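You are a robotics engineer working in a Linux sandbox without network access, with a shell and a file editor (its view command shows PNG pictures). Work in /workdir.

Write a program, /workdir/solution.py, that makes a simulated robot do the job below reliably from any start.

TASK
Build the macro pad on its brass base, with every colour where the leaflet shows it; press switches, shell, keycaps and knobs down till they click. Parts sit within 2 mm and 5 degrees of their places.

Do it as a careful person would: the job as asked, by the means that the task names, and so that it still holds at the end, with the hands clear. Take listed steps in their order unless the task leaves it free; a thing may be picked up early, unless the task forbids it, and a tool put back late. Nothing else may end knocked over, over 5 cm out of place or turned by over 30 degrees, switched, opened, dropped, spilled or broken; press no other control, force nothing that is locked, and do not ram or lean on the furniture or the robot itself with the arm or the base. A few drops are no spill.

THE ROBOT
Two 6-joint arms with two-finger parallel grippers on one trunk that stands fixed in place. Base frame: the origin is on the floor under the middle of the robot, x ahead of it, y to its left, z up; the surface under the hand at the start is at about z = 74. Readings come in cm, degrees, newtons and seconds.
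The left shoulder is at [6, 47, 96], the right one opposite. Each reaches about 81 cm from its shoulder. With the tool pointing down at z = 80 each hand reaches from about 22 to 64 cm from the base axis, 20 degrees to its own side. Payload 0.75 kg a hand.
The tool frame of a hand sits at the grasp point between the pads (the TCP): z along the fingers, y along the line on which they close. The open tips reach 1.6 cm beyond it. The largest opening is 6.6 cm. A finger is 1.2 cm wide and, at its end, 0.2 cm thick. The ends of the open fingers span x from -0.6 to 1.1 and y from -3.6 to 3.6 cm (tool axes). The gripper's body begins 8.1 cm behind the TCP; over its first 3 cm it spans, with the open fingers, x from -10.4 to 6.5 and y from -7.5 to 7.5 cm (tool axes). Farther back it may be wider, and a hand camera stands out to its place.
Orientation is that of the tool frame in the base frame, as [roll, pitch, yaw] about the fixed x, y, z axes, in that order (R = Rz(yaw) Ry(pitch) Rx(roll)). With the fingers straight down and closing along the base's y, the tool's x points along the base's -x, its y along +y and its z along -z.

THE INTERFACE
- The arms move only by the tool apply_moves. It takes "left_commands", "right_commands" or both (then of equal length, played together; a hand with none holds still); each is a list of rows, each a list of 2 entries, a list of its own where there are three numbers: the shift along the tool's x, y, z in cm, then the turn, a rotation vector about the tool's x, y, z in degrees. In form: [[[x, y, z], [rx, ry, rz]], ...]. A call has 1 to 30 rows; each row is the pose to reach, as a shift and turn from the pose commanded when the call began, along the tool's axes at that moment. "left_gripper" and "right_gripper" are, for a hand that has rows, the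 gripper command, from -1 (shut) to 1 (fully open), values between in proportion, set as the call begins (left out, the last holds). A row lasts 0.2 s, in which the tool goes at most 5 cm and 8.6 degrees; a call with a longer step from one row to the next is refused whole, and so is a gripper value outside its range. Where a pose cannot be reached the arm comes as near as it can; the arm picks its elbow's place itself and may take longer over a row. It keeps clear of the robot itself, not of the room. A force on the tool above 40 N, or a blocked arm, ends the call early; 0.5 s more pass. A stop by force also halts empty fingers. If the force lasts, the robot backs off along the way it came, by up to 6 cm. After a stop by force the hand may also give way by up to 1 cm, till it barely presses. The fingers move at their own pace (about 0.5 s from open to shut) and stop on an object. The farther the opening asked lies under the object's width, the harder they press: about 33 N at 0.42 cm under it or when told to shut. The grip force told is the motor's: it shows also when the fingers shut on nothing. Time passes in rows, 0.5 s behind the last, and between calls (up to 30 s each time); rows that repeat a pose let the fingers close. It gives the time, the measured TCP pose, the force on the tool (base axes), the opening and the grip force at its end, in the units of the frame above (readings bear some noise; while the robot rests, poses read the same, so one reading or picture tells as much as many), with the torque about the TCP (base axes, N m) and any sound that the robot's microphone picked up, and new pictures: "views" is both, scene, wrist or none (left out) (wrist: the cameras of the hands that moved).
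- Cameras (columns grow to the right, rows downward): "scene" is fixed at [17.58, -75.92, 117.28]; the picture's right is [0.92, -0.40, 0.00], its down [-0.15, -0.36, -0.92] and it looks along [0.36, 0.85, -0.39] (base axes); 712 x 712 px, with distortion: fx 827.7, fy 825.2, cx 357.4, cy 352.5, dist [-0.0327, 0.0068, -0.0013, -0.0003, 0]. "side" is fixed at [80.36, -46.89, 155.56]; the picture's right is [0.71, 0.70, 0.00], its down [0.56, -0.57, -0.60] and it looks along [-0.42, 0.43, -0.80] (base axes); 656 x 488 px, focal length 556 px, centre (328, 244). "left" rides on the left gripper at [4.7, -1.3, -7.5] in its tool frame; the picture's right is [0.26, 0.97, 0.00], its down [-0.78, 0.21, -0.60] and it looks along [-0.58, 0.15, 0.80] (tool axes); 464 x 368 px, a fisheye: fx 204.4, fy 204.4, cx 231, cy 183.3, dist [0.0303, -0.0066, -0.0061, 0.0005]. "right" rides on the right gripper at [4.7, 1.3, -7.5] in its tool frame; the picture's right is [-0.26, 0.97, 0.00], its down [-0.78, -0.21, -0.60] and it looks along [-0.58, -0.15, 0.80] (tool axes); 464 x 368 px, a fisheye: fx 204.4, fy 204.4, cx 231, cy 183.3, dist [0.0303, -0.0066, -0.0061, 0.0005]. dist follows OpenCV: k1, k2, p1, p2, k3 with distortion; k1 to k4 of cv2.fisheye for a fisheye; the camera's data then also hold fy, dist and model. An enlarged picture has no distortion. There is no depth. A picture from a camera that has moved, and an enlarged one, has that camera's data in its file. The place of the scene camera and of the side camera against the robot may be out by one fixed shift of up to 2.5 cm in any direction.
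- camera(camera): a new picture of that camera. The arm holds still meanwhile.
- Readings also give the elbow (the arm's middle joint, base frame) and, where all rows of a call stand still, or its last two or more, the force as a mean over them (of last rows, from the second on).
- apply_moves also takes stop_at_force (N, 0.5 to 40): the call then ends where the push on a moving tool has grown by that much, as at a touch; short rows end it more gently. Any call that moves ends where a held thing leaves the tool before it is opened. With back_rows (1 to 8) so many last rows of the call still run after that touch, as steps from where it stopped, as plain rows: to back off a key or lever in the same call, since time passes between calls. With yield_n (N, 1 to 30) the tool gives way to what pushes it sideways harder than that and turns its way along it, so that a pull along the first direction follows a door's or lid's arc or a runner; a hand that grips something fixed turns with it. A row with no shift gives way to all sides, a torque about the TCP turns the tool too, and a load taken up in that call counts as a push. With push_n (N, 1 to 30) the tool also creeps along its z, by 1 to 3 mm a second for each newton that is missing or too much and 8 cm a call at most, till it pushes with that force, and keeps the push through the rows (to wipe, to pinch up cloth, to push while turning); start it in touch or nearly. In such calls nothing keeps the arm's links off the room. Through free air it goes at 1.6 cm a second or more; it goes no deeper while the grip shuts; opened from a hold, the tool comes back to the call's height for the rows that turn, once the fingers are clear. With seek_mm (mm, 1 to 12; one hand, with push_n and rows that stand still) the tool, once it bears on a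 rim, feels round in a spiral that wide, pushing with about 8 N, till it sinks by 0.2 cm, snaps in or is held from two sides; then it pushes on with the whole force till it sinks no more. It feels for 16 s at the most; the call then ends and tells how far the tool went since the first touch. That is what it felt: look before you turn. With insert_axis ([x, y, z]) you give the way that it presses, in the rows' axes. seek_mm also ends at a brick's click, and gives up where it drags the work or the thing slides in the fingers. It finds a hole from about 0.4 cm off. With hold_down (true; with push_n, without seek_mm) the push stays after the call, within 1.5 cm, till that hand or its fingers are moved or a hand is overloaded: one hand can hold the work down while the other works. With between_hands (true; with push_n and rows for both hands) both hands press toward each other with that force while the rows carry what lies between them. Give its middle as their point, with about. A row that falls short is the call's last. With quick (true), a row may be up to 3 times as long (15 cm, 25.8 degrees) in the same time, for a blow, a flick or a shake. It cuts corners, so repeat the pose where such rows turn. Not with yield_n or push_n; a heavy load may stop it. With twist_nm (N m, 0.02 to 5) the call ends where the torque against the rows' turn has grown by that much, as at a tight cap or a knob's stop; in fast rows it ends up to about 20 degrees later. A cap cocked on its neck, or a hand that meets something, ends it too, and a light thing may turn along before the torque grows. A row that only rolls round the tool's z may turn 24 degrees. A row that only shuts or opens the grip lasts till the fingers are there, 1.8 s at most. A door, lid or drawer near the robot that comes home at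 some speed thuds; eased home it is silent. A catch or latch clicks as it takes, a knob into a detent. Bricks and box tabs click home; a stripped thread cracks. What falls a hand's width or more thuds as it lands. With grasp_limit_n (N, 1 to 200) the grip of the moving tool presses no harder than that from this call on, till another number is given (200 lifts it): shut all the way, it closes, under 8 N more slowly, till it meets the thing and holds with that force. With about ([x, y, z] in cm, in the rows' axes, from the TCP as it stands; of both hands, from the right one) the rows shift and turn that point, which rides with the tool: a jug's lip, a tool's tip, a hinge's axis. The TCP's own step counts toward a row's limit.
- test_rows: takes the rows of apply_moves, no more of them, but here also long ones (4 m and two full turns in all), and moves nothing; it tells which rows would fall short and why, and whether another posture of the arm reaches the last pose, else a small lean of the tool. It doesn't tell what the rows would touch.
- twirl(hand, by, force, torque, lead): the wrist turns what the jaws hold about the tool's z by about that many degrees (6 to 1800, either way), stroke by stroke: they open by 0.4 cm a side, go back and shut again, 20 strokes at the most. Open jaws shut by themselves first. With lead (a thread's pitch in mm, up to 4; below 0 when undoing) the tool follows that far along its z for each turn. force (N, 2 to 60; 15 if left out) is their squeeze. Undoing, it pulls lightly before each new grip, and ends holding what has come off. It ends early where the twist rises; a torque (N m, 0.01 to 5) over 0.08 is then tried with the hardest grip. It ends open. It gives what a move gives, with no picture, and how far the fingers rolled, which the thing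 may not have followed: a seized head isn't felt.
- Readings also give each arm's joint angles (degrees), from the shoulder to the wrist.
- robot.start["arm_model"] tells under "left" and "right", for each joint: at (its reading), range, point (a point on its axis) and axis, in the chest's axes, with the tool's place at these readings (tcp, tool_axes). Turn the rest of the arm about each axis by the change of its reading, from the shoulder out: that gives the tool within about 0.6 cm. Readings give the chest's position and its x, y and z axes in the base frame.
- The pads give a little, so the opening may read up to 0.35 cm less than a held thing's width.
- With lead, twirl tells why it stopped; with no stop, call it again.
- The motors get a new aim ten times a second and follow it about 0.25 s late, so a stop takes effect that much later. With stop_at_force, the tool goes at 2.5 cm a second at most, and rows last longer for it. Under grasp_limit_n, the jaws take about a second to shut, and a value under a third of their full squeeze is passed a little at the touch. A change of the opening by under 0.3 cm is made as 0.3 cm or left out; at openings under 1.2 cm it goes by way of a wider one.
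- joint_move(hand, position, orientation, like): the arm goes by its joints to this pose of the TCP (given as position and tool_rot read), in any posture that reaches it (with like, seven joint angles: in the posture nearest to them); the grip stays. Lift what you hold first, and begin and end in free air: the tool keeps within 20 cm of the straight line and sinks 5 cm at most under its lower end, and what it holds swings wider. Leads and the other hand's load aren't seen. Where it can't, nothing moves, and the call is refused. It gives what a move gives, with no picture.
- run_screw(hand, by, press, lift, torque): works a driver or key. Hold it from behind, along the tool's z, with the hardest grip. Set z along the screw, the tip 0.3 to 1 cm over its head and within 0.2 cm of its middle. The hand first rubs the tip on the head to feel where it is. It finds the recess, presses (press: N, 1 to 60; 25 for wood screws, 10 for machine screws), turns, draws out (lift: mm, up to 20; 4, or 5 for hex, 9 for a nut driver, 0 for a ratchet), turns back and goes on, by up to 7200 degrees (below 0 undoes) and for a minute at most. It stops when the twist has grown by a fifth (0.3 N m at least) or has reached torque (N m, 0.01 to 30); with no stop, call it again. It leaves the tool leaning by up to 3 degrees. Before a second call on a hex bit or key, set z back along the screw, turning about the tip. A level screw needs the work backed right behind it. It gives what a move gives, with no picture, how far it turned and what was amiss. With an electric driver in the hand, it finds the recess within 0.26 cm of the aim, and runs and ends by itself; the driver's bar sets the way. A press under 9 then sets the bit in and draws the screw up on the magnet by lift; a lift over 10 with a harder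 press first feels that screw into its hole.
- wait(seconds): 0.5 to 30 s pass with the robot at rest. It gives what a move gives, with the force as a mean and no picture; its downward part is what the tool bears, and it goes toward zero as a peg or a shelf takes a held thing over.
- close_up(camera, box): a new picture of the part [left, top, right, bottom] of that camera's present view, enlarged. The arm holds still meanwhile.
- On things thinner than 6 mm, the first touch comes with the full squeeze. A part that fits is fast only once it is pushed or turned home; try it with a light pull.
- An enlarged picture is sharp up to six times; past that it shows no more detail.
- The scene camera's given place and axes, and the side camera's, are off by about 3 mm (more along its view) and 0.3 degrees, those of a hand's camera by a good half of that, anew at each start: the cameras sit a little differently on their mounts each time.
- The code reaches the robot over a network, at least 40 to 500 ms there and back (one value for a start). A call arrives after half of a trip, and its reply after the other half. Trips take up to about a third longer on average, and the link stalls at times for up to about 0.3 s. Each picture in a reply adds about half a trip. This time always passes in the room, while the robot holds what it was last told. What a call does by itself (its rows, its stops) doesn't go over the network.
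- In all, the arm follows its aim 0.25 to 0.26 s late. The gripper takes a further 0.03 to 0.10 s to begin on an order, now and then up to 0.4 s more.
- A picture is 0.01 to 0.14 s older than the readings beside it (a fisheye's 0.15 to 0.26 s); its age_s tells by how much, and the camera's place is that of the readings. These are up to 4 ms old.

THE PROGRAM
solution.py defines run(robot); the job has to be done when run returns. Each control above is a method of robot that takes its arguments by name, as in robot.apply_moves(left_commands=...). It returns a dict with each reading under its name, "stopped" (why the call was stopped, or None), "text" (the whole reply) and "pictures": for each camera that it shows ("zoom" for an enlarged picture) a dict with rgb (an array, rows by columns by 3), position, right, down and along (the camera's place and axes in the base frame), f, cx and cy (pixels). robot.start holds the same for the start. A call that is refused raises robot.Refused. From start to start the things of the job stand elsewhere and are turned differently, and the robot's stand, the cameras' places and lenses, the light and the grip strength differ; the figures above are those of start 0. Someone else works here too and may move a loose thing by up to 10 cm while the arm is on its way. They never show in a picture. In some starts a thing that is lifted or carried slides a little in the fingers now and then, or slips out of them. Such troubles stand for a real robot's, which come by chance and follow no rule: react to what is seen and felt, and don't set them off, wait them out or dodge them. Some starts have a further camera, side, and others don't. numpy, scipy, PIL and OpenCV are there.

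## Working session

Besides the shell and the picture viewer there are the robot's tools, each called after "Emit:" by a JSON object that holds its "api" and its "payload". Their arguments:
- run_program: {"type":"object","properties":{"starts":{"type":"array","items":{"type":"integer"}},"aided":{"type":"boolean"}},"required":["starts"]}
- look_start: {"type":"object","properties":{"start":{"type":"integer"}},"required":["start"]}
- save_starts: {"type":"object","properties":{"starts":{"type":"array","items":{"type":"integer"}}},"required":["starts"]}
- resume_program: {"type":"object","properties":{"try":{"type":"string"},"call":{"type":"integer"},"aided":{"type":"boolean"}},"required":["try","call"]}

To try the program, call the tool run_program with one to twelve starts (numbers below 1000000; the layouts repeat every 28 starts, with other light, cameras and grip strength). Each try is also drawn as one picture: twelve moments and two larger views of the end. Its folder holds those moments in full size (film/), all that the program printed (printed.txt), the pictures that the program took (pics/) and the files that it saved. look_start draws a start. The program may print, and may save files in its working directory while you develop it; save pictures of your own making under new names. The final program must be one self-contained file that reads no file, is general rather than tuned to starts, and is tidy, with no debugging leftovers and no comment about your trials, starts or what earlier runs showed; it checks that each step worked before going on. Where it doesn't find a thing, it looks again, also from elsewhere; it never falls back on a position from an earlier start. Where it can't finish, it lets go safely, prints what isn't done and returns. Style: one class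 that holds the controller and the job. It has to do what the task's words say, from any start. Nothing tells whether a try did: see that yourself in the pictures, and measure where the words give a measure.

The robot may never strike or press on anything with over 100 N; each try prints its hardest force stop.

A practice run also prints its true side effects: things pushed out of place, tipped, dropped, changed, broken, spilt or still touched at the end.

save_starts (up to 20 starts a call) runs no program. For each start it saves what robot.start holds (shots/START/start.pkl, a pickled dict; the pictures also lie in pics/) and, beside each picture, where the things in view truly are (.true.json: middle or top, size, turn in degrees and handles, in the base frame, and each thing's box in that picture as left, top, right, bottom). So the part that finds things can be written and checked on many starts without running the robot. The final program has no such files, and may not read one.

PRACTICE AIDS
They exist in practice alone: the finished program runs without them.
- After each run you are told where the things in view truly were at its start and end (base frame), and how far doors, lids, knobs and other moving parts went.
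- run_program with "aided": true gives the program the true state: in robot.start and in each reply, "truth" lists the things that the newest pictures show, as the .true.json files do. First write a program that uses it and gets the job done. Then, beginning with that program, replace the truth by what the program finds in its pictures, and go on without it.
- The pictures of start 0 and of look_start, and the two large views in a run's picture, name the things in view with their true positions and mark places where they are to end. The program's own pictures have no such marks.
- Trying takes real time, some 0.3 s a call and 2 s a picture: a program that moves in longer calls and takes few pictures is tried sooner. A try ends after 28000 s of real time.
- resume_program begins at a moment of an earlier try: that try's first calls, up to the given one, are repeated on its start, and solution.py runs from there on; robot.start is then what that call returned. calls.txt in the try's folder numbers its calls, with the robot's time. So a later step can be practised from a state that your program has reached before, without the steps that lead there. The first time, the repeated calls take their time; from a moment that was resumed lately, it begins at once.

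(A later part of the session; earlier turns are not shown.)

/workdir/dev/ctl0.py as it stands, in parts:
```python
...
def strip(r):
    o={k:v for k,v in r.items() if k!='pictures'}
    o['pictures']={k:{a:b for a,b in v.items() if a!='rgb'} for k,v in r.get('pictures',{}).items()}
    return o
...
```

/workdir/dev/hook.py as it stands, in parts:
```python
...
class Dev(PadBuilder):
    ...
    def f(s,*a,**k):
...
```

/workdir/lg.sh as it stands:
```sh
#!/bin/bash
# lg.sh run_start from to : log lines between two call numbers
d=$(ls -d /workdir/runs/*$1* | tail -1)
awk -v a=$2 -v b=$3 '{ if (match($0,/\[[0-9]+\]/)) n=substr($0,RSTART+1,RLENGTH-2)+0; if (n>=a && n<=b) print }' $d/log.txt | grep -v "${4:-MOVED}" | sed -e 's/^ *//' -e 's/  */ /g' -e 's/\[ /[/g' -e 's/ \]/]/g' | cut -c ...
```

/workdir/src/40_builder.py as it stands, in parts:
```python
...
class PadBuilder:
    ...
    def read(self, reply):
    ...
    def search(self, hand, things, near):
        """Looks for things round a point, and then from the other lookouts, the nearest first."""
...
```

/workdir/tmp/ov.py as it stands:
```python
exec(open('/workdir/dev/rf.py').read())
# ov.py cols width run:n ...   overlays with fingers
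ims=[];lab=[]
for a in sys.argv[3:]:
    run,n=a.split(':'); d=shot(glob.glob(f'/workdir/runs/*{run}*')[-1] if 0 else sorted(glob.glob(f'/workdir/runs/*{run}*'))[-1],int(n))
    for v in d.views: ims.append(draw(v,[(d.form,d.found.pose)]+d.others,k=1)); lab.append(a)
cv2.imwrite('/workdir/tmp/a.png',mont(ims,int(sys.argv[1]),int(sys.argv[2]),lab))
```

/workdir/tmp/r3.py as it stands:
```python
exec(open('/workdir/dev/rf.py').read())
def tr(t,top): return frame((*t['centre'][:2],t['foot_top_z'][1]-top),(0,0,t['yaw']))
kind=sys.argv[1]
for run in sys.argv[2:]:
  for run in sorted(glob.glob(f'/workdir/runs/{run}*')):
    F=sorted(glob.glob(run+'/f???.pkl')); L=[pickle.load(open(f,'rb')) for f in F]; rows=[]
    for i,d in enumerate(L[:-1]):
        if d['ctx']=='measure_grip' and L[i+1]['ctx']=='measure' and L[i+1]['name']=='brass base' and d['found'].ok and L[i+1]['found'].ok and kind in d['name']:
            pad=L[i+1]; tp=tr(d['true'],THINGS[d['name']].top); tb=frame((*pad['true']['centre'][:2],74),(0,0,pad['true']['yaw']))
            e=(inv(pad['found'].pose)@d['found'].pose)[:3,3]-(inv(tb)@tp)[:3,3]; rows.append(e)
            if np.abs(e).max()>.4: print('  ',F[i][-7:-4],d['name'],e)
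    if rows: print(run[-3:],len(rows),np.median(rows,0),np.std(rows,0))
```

View /workdir/tmp/a.png

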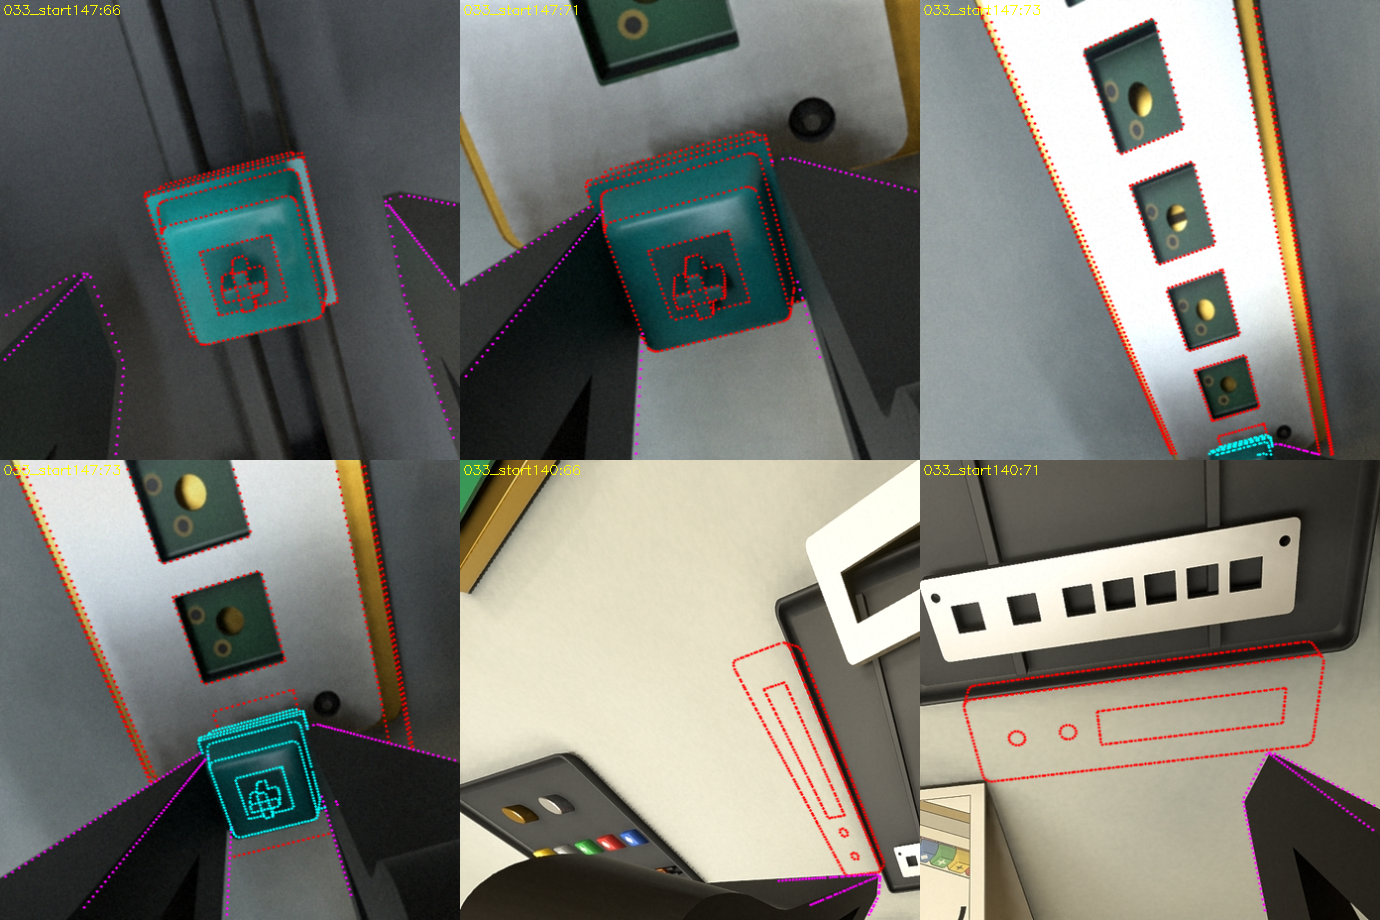

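```bash
cd /workdir && ./lg.sh 033_start141 500 546; python3 tmp/ov.py 4 345 033_start141:172 033_start141:174 033_start141:175 033_start141:177 033_start141:184 033_start141:186
```

```text
[503] lower 4 (0, 0.08) [-0.04 -0.05 -0.06 -0.15 -0.38 -0.29] [-0.3 0.2 0.6] 6.38
grip 5.12 [-1.6 0.4 0.5]
[507] v171 measure_grip cream shell [38.27 27.11 78.11 -0.4 5.29 9.6] d [0.02 -0.06 -0.03 0.01 0.04 -0.01] 0.79 n740 0.2s 
[507] > insert left cream shell
[511] v172 measure_grip cream shell [24.53 -1.85 79.88 0.99 0.53 -88.67] d [-0.01 0. -0.01 0.07 0.43 0.04] 0.75 n735 0.5s 
[513] v173 measure brass base [28.44 -2.08 74.22 -0.05 1.01 -88.49] d [-0.04 -0.1 0.21 -0.03 0.97 0.23] 0.73 n154 0.3s 
[513] v174 measure brass base [28.43 -2.08 74.23 0.04 1.17 -88.45] d [-0.05 -0.11 0.22 0.06 1.13 0.27] 0.74 n154 0.2s 
err [0.39 0.72 0.01 0.29] tilt 0.0/0 hand [-0.37 0. -0.67 1.09 -3.93 -1.77]
[516] v175 measure_grip cream shell [28.33 -1.66 78.75 0.95 -0.1 -88.78] d [0.01 0. -0. -0.02 -0.6 -0.05] 0.71 n737 0.4s 
[516] v176 measure brass base [28.49 -1.98 74.01 -0.02 0.04 -88.71] d [0. 0. 0. 0. 0. 0.] 0.00 n0 0.0s NO
[516] v177 measure brass base [28.49 -1.98 74.01 -0.02 0.04 -88.71] d [0. 0. 0. 0. 0. 0.] 0.00 n0 0.0s NO
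[518] lower 2 (2.9, 0.04) [0.02 0.01 2.87 0.26 -0.05 0.1] [-1.7 2.6 0.4] 5.12
[523] lower 5 (0.0, 0.2, 0.5) [-0.06 -0.13 0.72 0.66 0.55 -0.18] [-2.4 5.7 10.] 5.12
[523] TROUBLE in insert: the cream shell doesn't slide into its place
[523] > recover left
[526] > recover right
== assemble cream shell: call 526 t 849
[526] > assemble cream shell
[526] > insert left cream shell
[529] v178 measure_grip cream shell [24.46 -1.92 79.88 -0.37 0.89 -88.8] d [-0.01 -0.03 0.01 -0.96 0.68 -0.] 0.75 n741 0.5s 
[531] v179 measure brass base [28.5 -1.97 73.99 0.08 -0.05 -88.75] d [0.01 0.01 -0.02 0.09 -0.09 -0.04] 0.56 n256 0.9s 
[531] v180 measure brass base [28.72 -1.8 73.48 0.45 3.14 -88.47] d [0.22 0.18 -0.54 0.48 3.1 0.25] 0.62 n300 1.1s 
err [0.95 0.82 0.01 0.52] tilt 0.0/0 hand [-0.46 -0.02 -0.35 3.76 -5.42 -1.78]
[534] v181 measure_grip cream shell [28.9 -1.57 78.71 0.51 0.12 -88.54] d [0.01 0. 0. -0.01 -0.19 -0.01] 0.73 n735 0.5s 
[534] v182 measure brass base [29.05 -1.88 74.01 -0.02 0.04 -88.48] d [0. 0. 0. 0. 0. 0.] 0.00 n0 0.0s NO
[534] v183 measure brass base [29.05 -1.88 74.01 -0.02 0.04 -88.48] d [0. 0. 0. 0. 0. 0.] 0.00 n0 0.0s NO
[541] lower 7 (2.9, 0.04) [0.01 0.05 2.83 0.62 0.38 0.05] [-0.9 3.3 0.1] 5.12
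[545] lower 4 (0.0, 0.2, 0.5) [0.12 -0.16 1.32 0.22 0.17 0.01] [-3.4 8.5 18.8] 5.12
[545] TROUBLE in insert: the cream shell doesn't slide into its place
[545] > recover leftTraceback (most recent call last):
  File "/workdir/tmp/ov.py", line 5, in <module>
    run,n=a.split(':'); d=shot(glob.glob(f'/workdir/runs/*{run}*')[-1] if 0 else sorted(glob.glob(f'/workdir/runs/*{run}*'))[-1],int(n))
                          ~~~~^^^^^^^^^^^^^^^^^^^^^^^^^^^^^^^^^^^^^^^^^^^^^^^^^^^^^^^^^^^^^^^^^^^^^^^^^^^^^^^^^^^^^^^^^^^^^^^^^^^^^^^^^^
  File "<string>", line 14, in shot
FileNotFoundError: [Errno 2] No such file or directory: '/workdir/runs/033_start141/f177.pkl'
```

View /workdir/tmp/a.png

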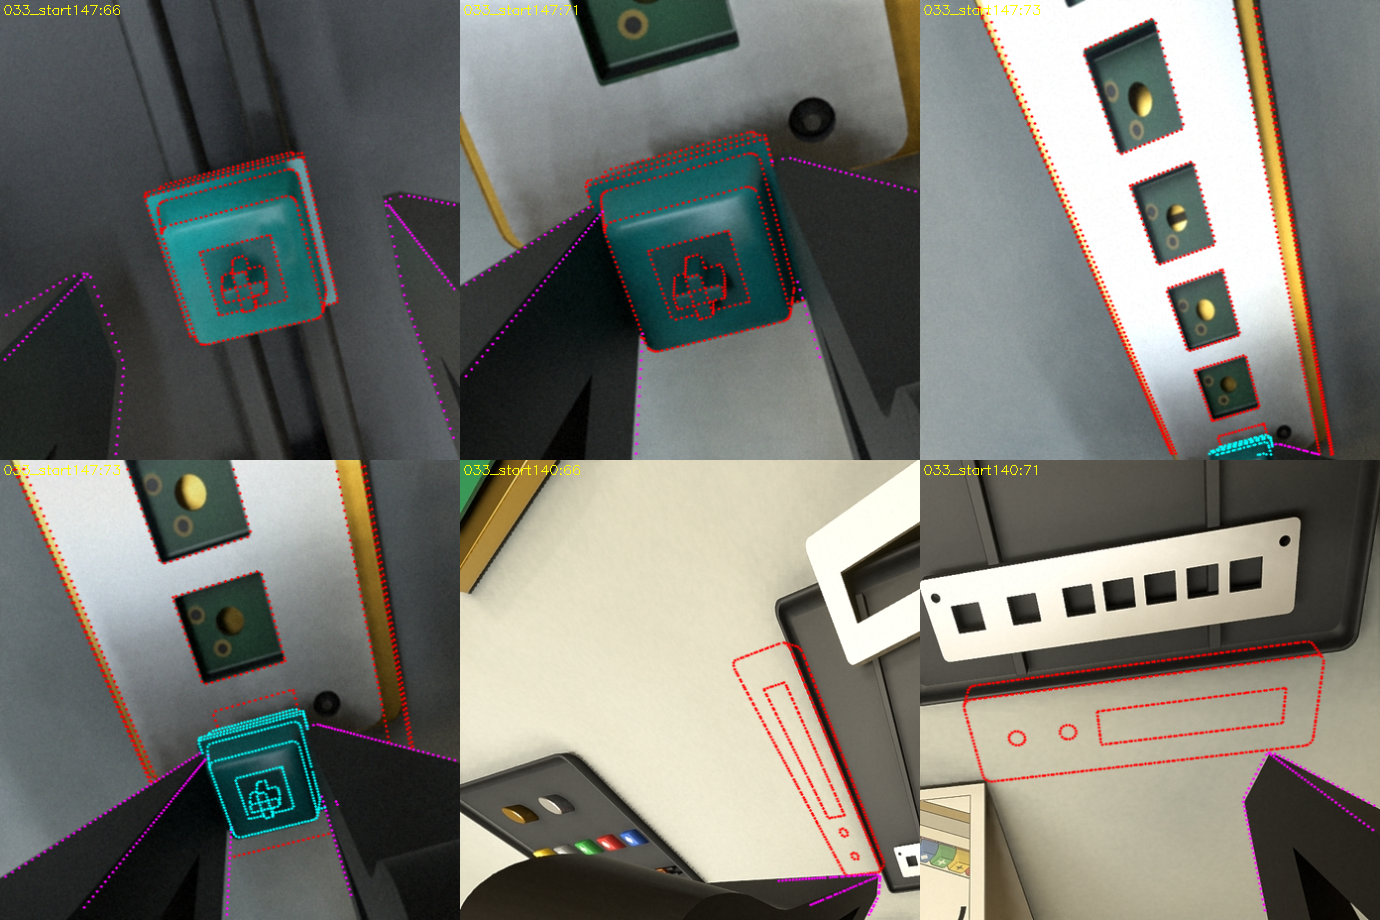

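```bash
cd /workdir && python3 tmp/ov.py 4 345 033_start141:172 033_start141:174 033_start141:180 033_start145:172; grep -A8 'insert left cream' runs/033_start1{40,45,50,52,66,42}/log.txt | grep 'measure brass' | cut -c1-200
```

```text
runs/033_start140/log.txt-    [518] v173 measure brass base [ 29.38  -1.34  73.97   0.57  -1.15 -81.43] d [ 0.28  0.31 -0.05  0.55 -1.17  0.96] 0.76 n327 0.3s 
runs/033_start140/log.txt-    [518] v174 measure brass base [ 29.38  -1.34  73.97   0.6   -1.24 -81.42] d [ 0.29  0.32 -0.05  0.58 -1.27  0.97] 0.75 n327 0.3s 
runs/033_start140/log.txt-    [521] v176 measure brass base [ 29.1   -1.66  74.02   0.01   0.01 -82.37] d [0. 0. 0. 0. 0. 0.] 0.00 n0 0.0s NO
runs/033_start140/log.txt-    [521] v177 measure brass base [ 29.1   -1.66  74.02   0.01   0.01 -82.37] d [0. 0. 0. 0. 0. 0.] 0.00 n0 0.0s NO
runs/033_start145/log.txt-    [488] v150 measure brass base [ 28.34  -2.16  74.1   -0.1   -0.74 -86.01] d [ 0.06  0.03  0.09 -0.12 -0.76 -0.23] 0.74 n219 0.3s 
runs/033_start145/log.txt-    [488] v151 measure brass base [ 28.34  -2.16  74.1   -0.08  -0.99 -86.04] d [ 0.07  0.03  0.09 -0.09 -1.01 -0.26] 0.75 n216 0.2s 
runs/033_start145/log.txt-    [491] v153 measure brass base [ 28.27  -2.18  74.01   0.02   0.02 -85.78] d [0. 0. 0. 0. 0. 0.] 0.00 n0 0.0s NO
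runs/033_start145/log.txt-    [491] v154 measure brass base [ 28.27  -2.18  74.01   0.02   0.02 -85.78] d [0. 0. 0. 0. 0. 0.] 0.00 n0 0.0s NO
runs/033_start150/log.txt-    [519] v147 measure brass base [ 28.47  -1.72  73.97  -0.4    0.21 -92.99] d [-0.34 -0.01 -0.02 -0.41  0.2  -0.16] 0.85 n165 0.2s 
runs/033_start150/log.txt-    [519] v148 measure brass base [ 28.48  -1.71  73.96  -0.58  -0.01 -93.08] d [-0.32 -0.   -0.04 -0.6  -0.02 -0.26] 0.85 n163 0.2s 
runs/033_start150/log.txt-    [522] v150 measure brass base [ 28.66  -1.7   73.99   0.01   0.01 -92.9 ] d [0. 0. 0. 0. 0. 0.] 0.00 n0 0.0s NO
runs/033_start150/log.txt-    [522] v151 measure brass base [ 28.66  -1.7   73.99   0.01   0.01 -92.9 ] d [0. 0. 0. 0. 0. 0.] 0.00 n0 0.0s NO
runs/033_start152/log.txt-    [478] v142 measure brass base [ 28.85  -1.38  74.08   0.72  -0.53 -88.61] d [ 0.    0.1   0.08  0.71 -0.54  0.45] 0.81 n167 0.3s 
runs/033_start152/log.txt-    [478] v143 measure brass base [ 28.88  -1.39  74.07   0.98  -1.62 -88.49] d [ 0.03  0.09  0.07  0.96 -1.63  0.56] 0.82 n170 0.3s 
runs/033_start152/log.txt-    [481] v145 measure brass base [ 28.85  -1.48  74.     0.01  -0.   -89.05] d [0. 0. 0. 0. 0. 0.] 0.00 n0 0.0s NO
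runs/033_start152/log.txt-    [481] v146 measure brass base [ 28.85  -1.48  74.     0.01  -0.   -89.05] d [0. 0. 0. 0. 0. 0.] 0.00 n0 0.0s NO
runs/033_start166/log.txt-    [549] v158 measure brass base [ 28.29  -1.41  74.11   0.01  -1.07 -92.01] d [ 0.08  0.09  0.11  0.01 -1.1   0.63] 0.70 n360 0.3s 
runs/033_start166/log.txt-    [549] v159 measure brass base [ 28.29  -1.41  74.11   0.11  -1.14 -91.96] d [ 0.08  0.09  0.12  0.11 -1.18  0.68] 0.70 n356 0.3s 
runs/033_start166/log.txt-    [552] v161 measure brass base [ 28.21  -1.49  74.    -0.01   0.03 -92.61] d [0. 0. 0. 0. 0. 0.] 0.00 n0 0.0s NO
runs/033_start166/log.txt-    [552] v162 measure brass base [ 28.21  -1.49  74.    -0.01   0.03 -92.61] d [0. 0. 0. 0. 0. 0.] 0.00 n0 0.0s NO
runs/033_start142/log.txt-    [536] v185 measure brass base [ 28.37  -1.99  74.25  -0.37  -0.3  -89.71] d [-0.44 -0.22  0.23 -0.39 -0.31  0.79] 0.83 n140 0.3s 
runs/033_start142/log.txt-    [536] v186 measure brass base [ 28.37  -2.01  74.28   0.13  -0.75 -89.45] d [-0.44 -0.24  0.26  0.11 -0.76  1.05] 0.84 n138 0.3s 
runs/033_start142/log.txt-    [539] v188 measure brass base [ 28.64  -1.85  74.02   0.01   0.01 -90.32] d [0. 0. 0. 0. 0. 0.] 0.00 n0 0.0s NO
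runs/033_start142/log.txt-    [539] v189 measure brass base [ 28.64  -1.85  74.02   0.01   0.01 -90.32] d [0. 0. 0. 0. 0. 0.] 0.00 n0 0.0s NO
```

View /workdir/tmp/a.png

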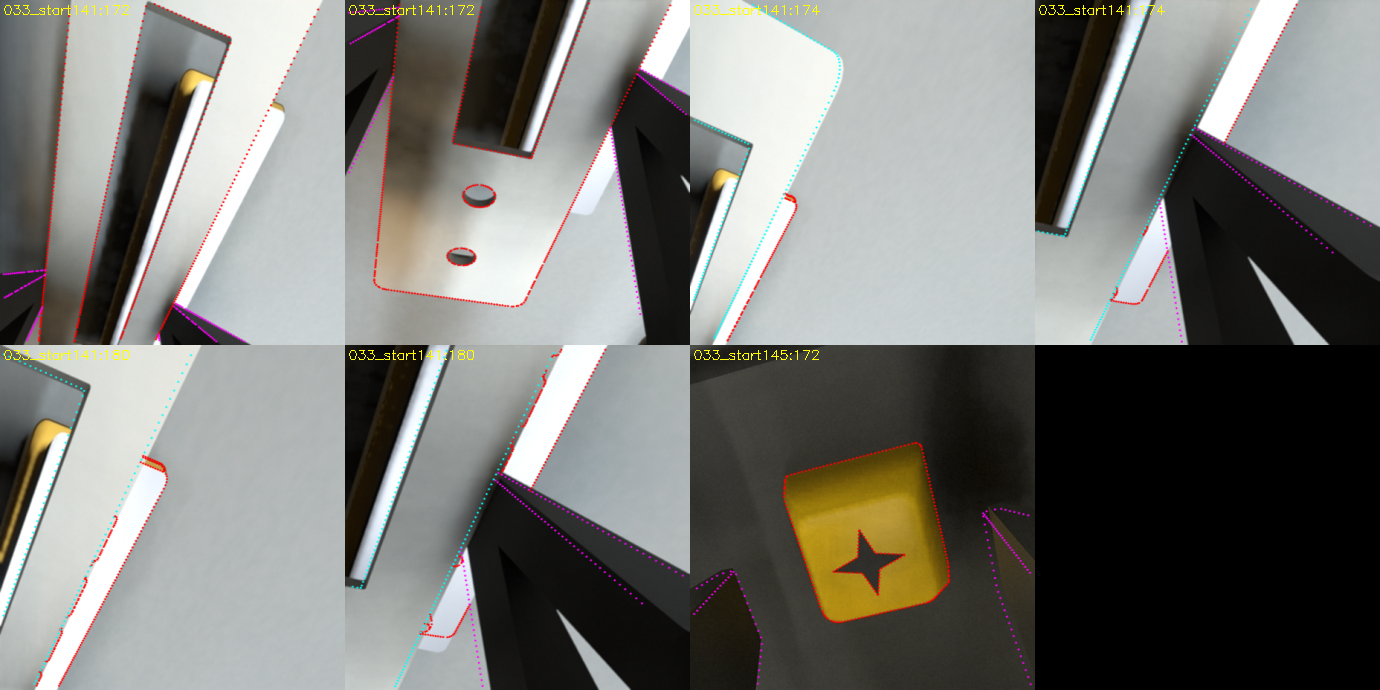

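```bash
cd /workdir && ./lg.sh 033_start154 78 146 'MOVED\|n0 0.0\|recover\|^err' ; echo; ./lg.sh 033_start154 195 235 'MOVED\|n0 0.0\|recover' | grep -A30 'insert left silver'; python3 tmp/r3.py board 033;  python3 tmp/r3.py plate 033
```

```text
[79] v33 measure_grip green board [59.83 26.53 77.36 0.4 0.21 -88.27] d [-0.04 0. -0.07 0.01 0.26 0.05] 0.73 n711 0.2s 
[79] > insert left green board
[84] v34 measure_grip green board [24.69 -1.74 78.49 0.44 0.38 -87.9] d [0. -0. -0.01 -0.02 0.28 -0.01] 0.78 n719 0.2s 
[86] v35 measure brass base [28.6 -1.81 74.07 -0.48 -0.5 -87.34] d [0. -0.13 0.06 -0.48 -0.5 0.54] 0.76 n312 0.2s 
[86] v36 measure brass base [28.6 -1.82 74.07 -0.38 -0.6 -87.28] d [-0. -0.14 0.07 -0.38 -0.61 0.6] 0.77 n313 0.1s 
err [-0.1 -0.08 0. 1.24] tilt 0.0/0 hand [0.08 0.1 -0.1 -0.98 0.14 -0.5]
[89] v37 measure_grip green board [28.57 -1.35 77.33 0.81 0.11 -87.8] d [-0. -0. 0. 0.04 -0.13 -0.] 0.78 n715 0.2s 
[91] v38 measure brass base [28.62 -1.73 74.01 -0.22 -0.1 -87.83] d [0.02 -0.05 0. -0.22 -0.1 -0.08] 0.62 n290 0.3s 
[91] v39 measure brass base [29.08 -2.05 74.03 -0.19 0.83 -88.23] d [0.48 -0.37 0.02 -0.19 0.82 -0.47] 0.82 n95 0.2s 
err [0.38 -0.4 0. 0.77] tilt 0.0/0 hand [0.01 0.14 -0.12 -0.18 -0.03 -0.5]
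[95] lower 4 (0.9, 0.04) [0.02 -0.01 0.83 0.27 -0.02 0.14] [-1.5 2.1 0.3] 4.08
[98] lower 3 (0.0, 0.2, 0.5) [-0.03 -0.15 0.58 0.06 0.17 -0.06] [-1.8 1.7 8.2] 4.08
[98] TROUBLE in insert: the green board doesn't slide into its place
== assemble green board: call 101 t 186
[101] > assemble green board
[101] > insert left green board
[105] v40 measure_grip green board [25.14 -2.06 78.51 -0.03 0.33 -88.25] d [0. -0. 0.01 -0.2 0.14 -0.06] 0.77 n723 0.2s 
[107] v41 measure brass base [28.91 -2. 73.57 -1.45 2.39 -88.66] d [-0.17 -0. -0.43 -1.45 2.38 -0.46] 0.62 n319 0.2s 
[107] v42 measure brass base [28.6 -1.63 74.03 -0.03 -0.7 -87.85] d [-0.49 0.37 0.02 -0.02 -0.71 0.38] 0.76 n340 0.2s 
err [-0.12 -0.07 0. 0.97] tilt 0.0/0 hand [0.07 0.1 -0.1 -0.81 0.25 -0.67]
[110] v43 measure_grip green board [28.52 -1.37 77.31 0.69 0.24 -87.84] d [-0. 0. -0. 0.03 -0.1 -0.01] 0.78 n720 0.2s 
[112] v44 measure brass base [28.6 -1.71 74.01 -0.08 -0.1 -87.98] d [0.02 -0.03 0. -0.07 -0.11 0.04] 0.62 n286 0.2s 
[112] v45 measure brass base [29.03 -2.08 74.04 -0.27 0.94 -88.2] d [0.45 -0.41 0.04 -0.27 0.93 -0.17] 0.82 n105 0.1s 
err [0.35 -0.43 0. 0.61] tilt 0.0/0 hand [0.02 0.14 -0.13 0.12 0.1 -0.86]
[116] lower 4 (0.9, 0.04) [-0.02 -0. 0.86 0.22 0.2 0.07] [-1.9 5.1 0.9] 4.08
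[119] lower 3 (0.0, 0.2, 0.5) [0.04 -0.08 0.57 0.13 0.1 0.07] [-2. 4.2 7.2] 4.08
[119] TROUBLE in insert: the green board doesn't slide into its place
== assemble green board: call 122 t 220
[122] > assemble green board
[122] > insert left green board
[126] v46 measure_grip green board [25.14 -2.04 78.45 0.38 0.14 -88.16] d [0. -0. -0. 0.06 0.14 -0.05] 0.76 n719 0.2s 
[128] v47 measure brass base [28.94 -2.14 73.57 -0.66 1.96 -88.68] d [-0.1 -0.11 -0.44 -0.66 1.96 -0.3] 0.62 n304 0.2s 
[128] v48 measure brass base [28.61 -1.65 74.04 0.2 -0.91 -88.2] d [-0.43 0.38 0.04 0.2 -0.91 0.18] 0.76 n338 0.1s 
err [-0.14 -0.11 0. 0.57] tilt 0.0/0 hand [0.07 0.11 -0.11 -0.78 0.24 -1.08]
[131] v49 measure_grip green board [28.53 -1.46 77.36 0.78 0.26 -88.41] d [-0. -0. 0. 0.02 -0.09 -0.01] 0.78 n721 0.2s 
[133] v50 measure brass base [28.58 -1.71 74. -0.09 -0.13 -88.46] d [0.02 0.01 -0. -0.09 -0.14 -0.03] 0.62 n288 0.3s 
[133] v51 measure brass base [28.56 -1.71 74. -0. 0. -88.43] d [0. 0. 0. 0. 0. 0.] 0.00 n0 0.3s NO
err [-0.14 -0.1 0. 0.61] tilt 0.0/0 hand [0.06 0.11 -0.11 -0.86 0.36 -1.02]
[136] lower 3 (0.9, 0.04) [0. 0.02 0.87 0.56 0.27 0.05] [-2.2 3.5 0.5] 4.08
[139] lower 3 (0.0, 0.2, 0.5) [0.01 -0.05 -0.02 0.26 0.36 0.05] [-0.3 1.3 2.] 4.08
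[140] bear 8 dz -0.02 [0. -1.3 16.5] 4.08
[140] > let_go left
[145] v52 sits brass base [28.58 -1.75 74.03 -0.02 0.64 -88.38] d [0.02 -0.05 0.02 -0.01 0.64 0.] 0.66 n1581 0.2s 
[145] v53 sits green board [28.6 -1.76 75.53 0.04 0.2 -88.39] d [0.01 -0.01 0. 0.06 -0.44 -0.01] 0.78 n747 0.1s 
SITS True [0. 0. 0. -0.] 0
== assemble silver plate: call 145 t 253
[145] > assemble silver plate
[145] > haul black case tray [-10.5 0. 0.]
[145] > drag left black case tray
[145] > seize left black case tray hold [-5. 0. 0.75 0. 0. -90.] cost -0.64

140 2 [-0.06  0.02 -0.05] [0.04 0.01 0.01]
141 2 [ 0.04 -0.03 -0.12] [0.02 0.   0.05]
142 2 [-0.09 -0.01 -0.06] [0.1  0.01 0.05]
145 2 [-0.02  0.03 -0.12] [0.05 0.01 0.07]
147 2 [-0.06  0.1  -0.13] [0.05 0.06 0.  ]
149 4 [ 0.01 -0.01 -0.22] [0.04 0.03 0.07]
150 2 [-0.03  0.04 -0.12] [0.02 0.03 0.02]
152 2 [ 0.11  0.02 -0.06] [0.04 0.04 0.04]
   040 green board [-0.15 -0.57  0.22]
   046 green board [-0.37 -0.57  0.2 ]
154 6 [ 0.05  0.03 -0.17] [0.16 0.29 0.19]
158 2 [ 0.05  0.13 -0.12] [0.02 0.02 0.05]
164 2 [ 0.02 -0.08 -0.16] [0.   0.   0.01]
   046 green board [ 0.04 -0.14 -0.45]
166 8 [ 0.   -0.09 -0.14] [0.09 0.13 0.16]
140 2 [-0.09 -0.09 -0.19] [0.02 0.01 0.01]
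141 1 [ 0.01 -0.15 -0.2 ] [0. 0. 0.]
142 1 [-0.12 -0.12 -0.1 ] [0. 0. 0.]
145 1 [-0.01 -0.04 -0.24] [0. 0. 0.]
147 1 [-0.    0.04 -0.02] [0. 0. 0.]
149 1 [-0.06  0.08 -0.15] [0. 0. 0.]
150 1 [-0.09 -0.02 -0.1 ] [0. 0. 0.]
152 2 [ 0.13 -0.02 -0.09] [0.02 0.02 0.05]
154 2 [-0.01 -0.   -0.19] [0.03 0.04 0.01]
158 1 [ 0.07  0.15 -0.01] [0. 0. 0.]
164 1 [0.11 0.11 0.06] [0. 0. 0.]
166 2 [ 0.08 -0.18 -0.21] [0.02 0.03 0.04]
```

```bash
cd /workdir && ./lg.sh 033_start154 236 300 'MOVED\|n0 0.0\|recover\|^err' | grep -A22 'insert left silver'; ./lg.sh 033_start154 330 404 'n0 0.0\|recover\|^err\|measure' | tail -32; grep -h -B4 'SITS' runs/033*/log.txt | grep -A2 'sits brass' | grep -A1 'silver plate' | grep -v '^--' | cut -c1-160 | paste - - | sed -e 's/  */ /g' | cut -d' ' -f5- 
```

```text
[330] lower 5 (0.9, 0.04) [-0.02 0.02 0.77 0.28 0.01 0.03] [1.4 3.6 -0.1] 1.47
[334] lower 4 (0.2, 0.2, 0.5) [0.02 0.03 0.37 0.08 -0.09 -0.07] [-1.7 -1.5 7.2] 1.47
[334] > let_go right
[337] > tap right orange switch
[342] lower 3 (0.55,) [-0. -0. 0.49 -0.4 0.22 0.04] [-2.9 -6. 1.5] 0.0
[346] lower 4 (0, 0.2) [-0.01 0.05 0.12 -0.4 0.23 -0.06] [-2.2 -0.6 7.5] 0.0
SOUND 347 heard: snap
[347] bear 8 dz -0.12 [-1. 1.5 17.4] 0.0
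[351] v114 sits brass base [28.82 -1.77 74.1 -0.06 -0.17 -88.53] d [0.05 -0.03 0.07 -0.07 -0.18 -0.16] 0.61 n1606 0.6s 
[351] v115 sits orange switch [28.72 2.79 75.53 -0.29 -0.55 -88.46] d [0.02 0.07 -0.22 -0.23 -0.38 0.07] 0.48 n280 0.3s 
SITS True [-0.01 -0.02 -0.26 -0.] 0
== assemble purple switch: call 351 t 644
[351] > assemble purple switch
[351] > seize right purple switch hold [0. 0. 0.35 0. 0. 0.] cost -0.25
err [-0.16 -0.14 0.19 0.87] tilt 0.4/0 hand [-0.25 -0.01 -0.07 2.58 -1.78 -2.44]
[358] lower 3 (np.float64(1.7930000000000001), 0.2) [0.05 0.08 1.85 -0.14 0.9 -0.06] [-3.1 -0.2 0.9] 2.8
err [-0.14 -0.13 0.21 0.95] tilt 0.3/0 hand [-0.25 -0.06 -0.1 2.8 -1.9 -2.45]
[363] lower 4 (0, 0.08) [-0. -0.03 0.03 -0.29 1.15 0.04] [-4.2 -0.5 0.5] 2.8
grip 1.47 [-3. -1. 0.6]
[366] > insert right purple switch
err [0.09 -0.17 0.02 0.57] tilt 0.0/0 hand [-0.24 0.07 -0.18 2.33 -1.64 -2.24]
err [0.08 -0.17 0.02 0.51] tilt 0.0/0 hand [-0.24 0.05 -0.16 2.3 -1.73 -2.43]
[381] lower 5 (0.9, 0.04) [-0.03 0.02 0.78 0.39 -0.1 -0.18] [-0.4 -0.4 -0.1] 1.47
[385] lower 4 (0.2, 0.2, 0.5) [-0.02 -0. 0.4 0.29 -0.11 -0.08] [-0.5 -1.2 7.3] 1.49
[385] > let_go right
[388] > tap right purple switch
[395] lower 6 (0.55,) [0.01 0.04 0.61 0.3 -0.31 0.17] [-0.1 1.9 0.5] 0.0
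[399] lower 4 (0, 0.2) [0.03 0.03 0.26 0.19 -0. -0.12] [-0.6 -1.9 8.3] 0.0
[400] bear 8 dz -0.01 [2.2 3.8 18.8] 0.0
[401] bear 14 dz 0.00 [1.5 3.5 25.9] 0.0
[402] bear 20 dz -0.01 [3.4 4.9 26.8] 0.0
== assemble purple switch: call 407 t 762
silver plate [ 28.96 -1.44 75.69 -0.24 -0.65 -83.28] d [-0. -0. 0. -0.04 -0.04 -0.02] 0.84 n856 0.2s 	 SITS True [ 0. 0. 0.04 -0. ] 0
silver plate [ 28.46 -1.9 75.73 -0.05 -0.65 -88.72] d [ 0.01 -0. 0. 0.03 -1.11 0.01] 0.71 n849 0.4s 	 SITS True [ 0. 0. 0.04 -0. ] 0
silver plate [ 28.92 -1.3 75.65 -0.11 -0.9 -88.57] d [-0.01 0. 0. 0.04 -0.31 -0.03] 0.81 n837 0.2s 	 SITS True [ 0.1 -0. 0.04 0. ] 0
silver plate [ 28.15 -2.19 75.65 -0.16 -0.58 -86.97] d [-0. -0. 0. 0.02 -0.28 -0. ] 0.83 n839 0.1s 	 SITS True [ 0. 0. 0.04 -0. ] 0
silver plate [ 28.86 -1.66 75.69 -0.11 -0.26 -89.84] d [ 0. -0. 0. 0.01 -0.71 0.01] 0.84 n834 0.1s 	 SITS True [0. 0. 0.04 0. ] 0
silver plate [ 29.11 -1.72 75.74 -0.18 -0.11 -90.49] d [ 0. 0. 0.01 0.12 -0.65 0.01] 0.72 n846 0.4s 	 SITS True [0. 0. 0.04 0. ] 0
silver plate [ 28.37 -1.75 75.66 -0.29 -0.53 -91.84] d [ 0. -0. 0.01 -0.07 -0.69 -0.01] 0.84 n845 0.2s 	 SITS True [ 0.1 0.01 0.04 -0. ] 0
silver plate [ 28.74 -1.62 75.73 0.07 -0.53 -89.28] d [-0.01 0. 0.01 0.13 -0.13 -0.01] 0.84 n817 0.2s 	 SITS True [ 0. 0. 0.04 -0. ] 0
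silver plate [ 28.66 -1.75 75.68 -0.06 -0.75 -88.23] d [ 0.01 0. 0.01 0.06 -1. 0.04] 0.75 n842 0.1s 	 SITS True [ 0. 0. 0.04 -0. ] 0
silver plate [ 28.81 -1.97 75.83 -0.03 0.23 -88.74] d [-0.01 -0. 0.02 0.09 0.03 -0.03] 0.74 n832 0.5s 	 SITS True [ 0. -0.1 0.04 0. ] 0
silver plate [ 28.77 -1.54 75.8 0.2 0.88 -89.68] d [-0.01 0.02 0.04 0.42 0.62 0.02] 0.82 n849 0.2s 	 SITS True [-0.1 0. 0.04 0. ] 0
silver plate [ 28.24 -1.49 75.67 0.18 -0.89 -93.07] d [ 0.01 -0. -0. 0.07 -1.44 0.03] 0.83 n846 0.2s 	 SITS True [-0. 0.1 0.04 0. ] 0
```

```bash
cd /workdir && cat > tmp/sw.py <<'EOF'
import re,sys,glob
kind=sys.argv[1]
for d in sorted(glob.glob(f'/workdir/runs/{sys.argv[2]}*')):
    txt=open(d+'/log.txt').read()
    for blk in txt.split('== assemble ')[1:]:
        if kind not in blk.split(':')[0]: continue
        o=[d[-3:],blk.split()[0][:4]]
        for l in blk.split('\n'):
            l=l.strip()
            if l.startswith('grip'): o.append('g'+l.split()[1])
            m=re.search(r'lower \d+ \((.*)\) \[(.*?)\] \[(.*?)\]',l)
            if m and (m[1].endswith('0.5') or m[1]=='0, 0.2' or m[1]=='0, 0.08'):
                g=[float(x) for x in m[2].split()]; f=[float(x) for x in m[3].split()]
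                o.append(f'({g[2]:.2f})' if m[1]=='0, 0.08' else f'[{g[0]:.2f} {g[1]:.2f} z{g[2]:.2f} f{f[2]:.0f}]')
            m=re.search(r'bear (\d+) dz (\S+)',l)
            if m: o.append(f'b{m[1]}:{m[2]}')
            if 'SOUND' in l: o.append('*'+l.split('heard:')[1].strip()[:5])
            if 'TROUBLE' in l: o.append('T')
            if l.startswith('SITS'): o.append(l.split()[1][0])
        if len(o)>3: print(' '.join(o))
EOF
python3 tmp/sw.py switch 033 | grep -v '^147'
```

```text
140 teal (0.06) g1.48 [0.00 0.11 z0.22 f2] [-0.03 0.00 z0.07 f2] *snap b8:-0.10 T
140 oran (0.03) g0.25 (0.01) g1.48 [-0.10 0.07 z0.26 f1] [-0.03 0.04 z0.10 f8] *snap b8:-0.09 T
140 purp (-0.03) g1.48 [-0.03 0.06 z0.27 f3] [-0.01 -0.03 z0.10 f4] *snap b8:-0.15 T
140 pink (-0.14) g1.48 [-0.07 0.11 z0.26 f6] *snap [-0.14 -0.07 z-0.01 f4] F
140 whit (-0.05) g1.48 [-0.03 0.09 z0.30 f6] [0.10 0.06 z0.08 f5] *snap b8:-0.12 F
141 teal (0.08) g1.48 [0.08 0.02 z0.09 f4] *snap [-0.04 0.01 z-0.05 f5] F
141 oran (0.04) g0.24 (-0.00) g1.49 [0.02 0.03 z0.18 f4] [0.03 0.07 z0.07 f9] *snap b8:-0.12 T
141 purp (0.00) g1.49 [0.00 -0.01 z0.27 f2] [-0.01 0.06 z0.09 f6] *snap b8:-0.15 F
141 pink (0.03) g1.49 [-0.00 0.03 z0.21 f2] [0.04 0.03 z0.10 f5] *snap b8:-0.10 F
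141 whit (0.06) g1.48 [-0.03 -0.03 z0.12 f2] [-0.05 0.04 z0.10 f2] *snap b8:-0.12 F
142 teal (-0.07) g1.48 [0.03 0.04 z0.22 f1] [0.03 -0.07 z0.06 f1] *snap b8:-0.12 F
142 oran (0.00) g5.18 (0.06) g0.24 (0.07) g1.48 [-0.03 -0.05 z0.15 f2] [0.04 0.03 z0.08 f5] *snap b8:-0.10 T
142 purp (0.05) g1.48 [0.03 0.02 z0.11 f1] [0.02 -0.06 z0.07 f1] *snap b8:-0.11 F
142 pink (-0.07) g1.48 [-0.00 0.01 z0.24 f4] [-0.07 0.06 z0.09 f7] *snap b8:-0.12 T
142 whit (-0.19) g1.48 [0.08 0.01 z0.38 f8] [-0.08 0.04 z0.09 f6] *snap b8:-0.11 F
145 teal (-0.08) g0.23 (0.01) g1.47 [0.01 0.02 z0.22 f1] [-0.05 0.01 z0.06 f9] *snap b8:-0.11 T
145 oran (-0.04) g1.47 [-0.05 0.07 z0.25 f6] [-0.08 0.05 z0.12 f6] *snap b8:-0.10 T
145 purp (-0.12) g1.47 [-0.01 0.11 z0.31 f8] [-0.10 0.07 z0.11 f7] *snap b8:-0.10 T
145 pink (-0.02) g1.47 [-0.06 0.00 z0.17 f4] [0.03 0.01 z0.10 f6] *snap b8:-0.14 T
145 whit (-0.07) g1.47 [-0.01 0.04 z0.27 f8] [-0.05 0.05 z0.10 f6] *snap b8:-0.08 F
149 teal (-0.19) g0.24 (-0.08) g1.48 [0.00 0.00 z0.28 f5] *snap [-0.10 -0.05 z-0.07 f3] T
149 oran (-0.20) g1.48 [-0.01 -0.00 z0.31 f8] [-0.13 -0.01 z0.05 f8] *snap b8:-0.11 T
149 purp (-0.10) g1.48 [-0.04 -0.05 z0.25 f11] [-0.09 0.02 z0.19 f15] b8:0.00 b14:-0.01 b20:0.00 b26:-0.01 N T
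150 teal (-0.15) g1.49 [0.04 -0.01 z0.35 f7] [-0.05 -0.07 z0.11 f7] b8:-0.01 b14:-0.01 b20:0.00 b26:0.00 T T
150 teal (0.14) g1.49 [0.00 -0.07 z0.15 f1] [0.10 -0.12 z0.04 f1] *snap b8:-0.44 N
150 oran (-0.17) g1.49 [0.09 0.13 z0.37 f4] [0.16 -0.06 z-0.08 f-0] *snap b8:-0.31 T
150 purp (-0.12) g1.49 [-0.02 0.02 z0.25 f1] [-0.01 0.07 z0.09 f5] *snap b8:-0.12 T
150 pink (-0.17) g1.49 [-0.07 0.02 z0.30 f7] [-0.06 -0.04 z0.04 f5] *snap b8:-0.11 T
150 whit (-0.10) g1.49 [0.00 0.09 z0.28 f1] [-0.12 -0.02 z0.06 f4] *snap b8:-0.11 F
152 teal (-0.07) g0.24 (0.03) g1.49 [-0.02 0.02 z0.32 f4] [-0.06 0.03 z-0.17 f2] *snap b8:-0.25 T
152 oran (0.08) g1.49 [0.06 0.05 z0.15 f2] [-0.07 0.06 z0.12 f4] *snap b8:-0.14 T
152 purp (0.04) g1.49 [0.03 -0.03 z0.24 f0] [0.07 -0.06 z0.07 f2] *snap b8:-0.13 F
152 pink (0.05) g1.49 [0.03 -0.03 z0.26 f3] *snap [-0.12 -0.12 z-0.10 f9] T
152 whit (0.05) g1.49 [-0.01 -0.06 z0.03 f2] [-0.01 0.01 z0.07 f4] *snap b8:-0.15 F
154 teal (0.07) g1.47 [-0.05 0.10 z0.21 f2] [-0.11 0.11 z0.14 f4] *snap b8:-0.12 T
154 oran (-0.13) g0.26 (0.05) g1.47 [0.02 0.03 z0.37 f7] [-0.01 0.05 z0.12 f8] *snap b8:-0.12 T
154 purp (0.03) g1.47 [-0.02 -0.00 z0.40 f7] [0.03 0.03 z0.26 f8] b8:-0.01 b14:0.00 b20:-0.01 T
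154 purp (0.18) g1.47 T
158 teal (0.05) g1.5 [0.08 0.05 z0.22 f2] [-0.03 -0.00 z0.06 f8] *snap b8:-0.13 T
158 oran (-0.13) g0.25 (-0.15) g1.48 [-0.02 0.06 z0.35 f8] [0.01 -0.04 z0.04 f8] *snap b8:-0.11 T
158 purp (-0.02) g1.5 [0.10 -0.03 z0.37 f6] [0.02 0.12 z0.18 f8] b8:-0.02 b14:-0.01 b20:0.00 b26:0.01 N T
164 teal (-0.14) g1.48 [0.01 0.02 z0.30 f9] [-0.03 -0.08 z-0.01 f4] b8:-0.04 b14:0.00 b20:-0.01 b26:0.00 T T
166 teal (-0.08) g1.48 [-0.03 -0.03 z0.17 f1] [-0.05 0.03 z0.05 f7] *snap b8:-0.10 F
166 oran (0.00) g1.48 [0.01 -0.01 z0.22 f1] [-0.15 -0.01 z0.07 f4] *snap b8:-0.16 F
166 purp (-0.13) g1.48 [0.01 -0.02 z0.29 f9] [0.00 0.10 z0.07 f8] *snap b8:-0.13 F
166 pink (0.07) g1.48 [-0.01 -0.03 z0.15 f0] [-0.05 0.08 z0.08 f10] *snap b8:-0.10 T
166 whit (0.06) g1.48 [0.01 -0.01 z0.25 f0] [-0.04 0.02 z0.08 f4] *snap b8:-0.13 F
```

```bash
cd /workdir && ./lg.sh 033_start149 385 400 'n0 0.0\|recover\|^err' | tail -14;  ./lg.sh 033_start158 385 400 'n0 0.0\|recover\|^err' | tail -9; ./lg.sh 033_start164 275 295 'n0 0.0\|recover\|^err' | tail -12
```

```text
[386] bear 14 dz -0.01 [-0.4 0.2 23.3] 0.0
[387] bear 20 dz 0.00 [-1.8 -1.2 24.1] 0.0
[388] bear 26 dz -0.01 [-1.3 -0.6 32.6] 0.0
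[392] v129 sits brass base [29.02 -1.86 74.04 0.13 0.42 -90.07] d [0.02 0.03 0.03 0.13 0.44 -0.07] 0.61 n1695 0.7s 
[392] v130 sits purple switch [29.05 0.72 75.85 1.82 0.59 -89.08] d [0.01 -0.01 0.15 1.7 0.15 0.99] 0.37 n353 0.3s NO
SITS None [-0.01 0. -0.16 0.] 21
[392] TROUBLE in assemble: the purple switch isn't home
== assemble purple switch: call 394 t 608
[394] > assemble purple switch
[394] > seize right purple switch hold [0. 0. 0.55 0. 0. 0.] cost -0.19
[397] v131 measure purple switch [29.01 0.63 76.12 -1.41 -0.25 -90.04] d [0.06 0.01 0.15 -0.76 -0.47 0.2] 0.33 n453 0.6s NO
[397] v132 measure purple switch [29.01 0.63 76.12 -1.42 -0.27 -90.05] d [0.06 0.01 0.15 -0.77 -0.49 0.19] 0.33 n456 0.6s NO
[397] TROUBLE in seize: the purple switch isn't where it was
== assemble purple switch: call 401 t 619
== assemble purple switch: call 392 t 602
[392] > assemble purple switch
[392] > seize right purple switch hold [0. 0. 0.35 0. 0. 0.] cost -0.21
[395] v133 measure purple switch [28.73 0.39 76.19 -0.24 -0.53 -89.98] d [-0.09 -0.06 0.13 -0.31 -0.54 -0.58] 0.31 n460 0.5s NO
[395] v134 measure purple switch [28.73 0.39 76.19 -0.24 -0.5 -89.98] d [-0.09 -0.06 0.13 -0.31 -0.5 -0.59] 0.31 n459 0.3s NO
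[395] TROUBLE in seize: the purple switch isn't where it was
== assemble purple switch: call 399 t 613
[399] > assemble purple switch
[399] > look_out right [28.82 0.45 74.]
[281] TROUBLE in assemble: the teal switch isn't home
== assemble teal switch: call 285 t 474
[285] > assemble teal switch
[285] > seize right teal switch hold [0. 0. 0.55 0. 0. 0.] cost -0.19
[288] v108 measure teal switch [28.72 4.95 75.73 -1.03 6.66 -90.23] d [-0.03 -0.08 -0.24 -0.86 6.55 -0.71] 0.40 n480 0.5s 
[288] v109 measure teal switch [28.68 4.84 76.27 1.52 0.93 -90.08] d [-0.07 -0.19 0.29 1.73 0.83 -0.47] 0.35 n457 0.4s NO
err [-0.47 -0.02 0.25 -0.16] tilt 6.6/20 hand [-0.2 -0.46 -0.11 4.23 0.7 -4.22]
[291] lower 3 (np.float64(1.7930000000000001), 0.2) [-0.12 -0.14 1.51 0.9 -0.49 -0.] [0.7 2. 0.] 2.81
[292] v110 measure teal switch [28.75 4.89 75.75 -0.63 7.56 -90.08] d [0.02 -0.09 -0. 0.38 1.05 0.07] 0.34 n498 0.3s NO
[292] v111 measure teal switch [28.73 4.89 75.78 -0.2 8.31 -90.] d [0. -0.09 0.02 0.82 1.8 0.14] 0.36 n501 0.4s NO
[292] TROUBLE in seize: the teal switch isn't where it was
== assemble teal switch: call 296 t 493
```

```bash
cd /workdir && python3 tmp/ov.py 3 440 033_start149:130 033_start149:131 033_start158:133 033_start164:108 033_start164:110 033_start149:126; grep -h SITS runs/033_start1{49,58,64,50}/log.txt | grep -v ' 0$'; ./lg.sh 033_start164 240 282 'n0 0.0\|recover\|^err' | tail -24
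```

```text
      SITS None [-0.01  0.   -0.16  0.  ] 21
      SITS None [-0.01  0.   -0.16  0.  ] 20
      SITS True [ 0.    0.   -0.16  0.  ] 20
[243] > insert right teal switch
[247] v100 measure_grip teal switch [30.63 4.73 78.36 0.03 0.79 -89.73] d [-0. -0. 0.02 0.39 0.38 0.02] 0.56 n428 0.2s 
[249] v101 measure brass base [29.24 -0.85 74.12 0.16 -0.88 -87.74] d [0.5 0.72 0.12 0.14 -0.87 1.8] 0.70 n1416 0.5s 
[249] v102 measure brass base [29.32 -2.75 74.11 0.31 -1.09 -87.74] d [0.58 -1.18 0.1 0.29 -1.09 1.8] 0.66 n1369 0.4s 
err [-0.4 0.02 0.01 0.89] tilt 0.0/0 hand [-0.2 -0.43 -0.15 4.38 0.8 -3.92]
[251] v103 measure_grip teal switch [28.72 4.92 77.46 -0.47 0.05 -89.01] d [-0. -0.01 0.01 -0.14 0.13 0.16] 0.54 n434 0.2s 
[253] v104 measure brass base [28.84 -1.33 73.98 0.01 0.07 -89.05] d [0.04 0.05 -0.02 -0. 0.08 0.07] 0.69 n1204 0.2s 
[253] v105 measure brass base [28.83 -1.33 73.98 0.09 0.21 -89.06] d [0.03 0.05 -0.03 0.08 0.23 0.05] 0.68 n1203 0.3s 
err [-0.4 0. 0.01 0.58] tilt 0.0/0 hand [-0.2 -0.49 -0.13 4.32 0.78 -4.29]
[255] lower 2 (0.9, 0.04) [0.02 -0.02 0.87 -0.11 0.01 -0.09] [-0.2 -0.7 1.7] 1.48
[261] lower 6 (0.2, 0.2, 0.5) [0.01 0.02 0.3 -0.22 0.11 -0.18] [0.6 1.5 9.2] 1.48
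[261] > let_go right
[264] > tap right teal switch
[272] lower 7 (0.55,) [0.04 0.09 0.42 -0.19 0.03 0.18] [0.5 -0.4 0.] 0.0
[273] lower 1 (0, 0.2) [-0.03 -0.08 -0.01 -0.6 0.23 0.11] [0.6 1.5 4.4] 0.0
[274] bear 8 dz -0.04 [1.8 1.3 16.1] 0.0
[275] bear 14 dz 0.00 [-0.4 -1.8 19.6] 0.0
[276] bear 20 dz -0.01 [2.7 6.2 31.7] 0.0
[277] bear 26 dz 0.00 [1.2 1.2 33.] 0.0
[281] v106 sits brass base [28.77 -1.48 74.01 -0.1 -0.18 -89.57] d [-0.03 -0.09 0. -0.11 -0.17 -0.15] 0.62 n1536 0.6s 
[281] v107 sits teal switch [28.8 4.94 75.8 -1.03 2.55 -89.67] d [0.09 0.02 0.14 -0.93 2.73 -0.13] 0.41 n288 0.4s 
SITS True [0. 0. -0.16 0.] 20
[281] TROUBLE in assemble: the teal switch isn't home
== assemble teal switch: call 285 t 474
```

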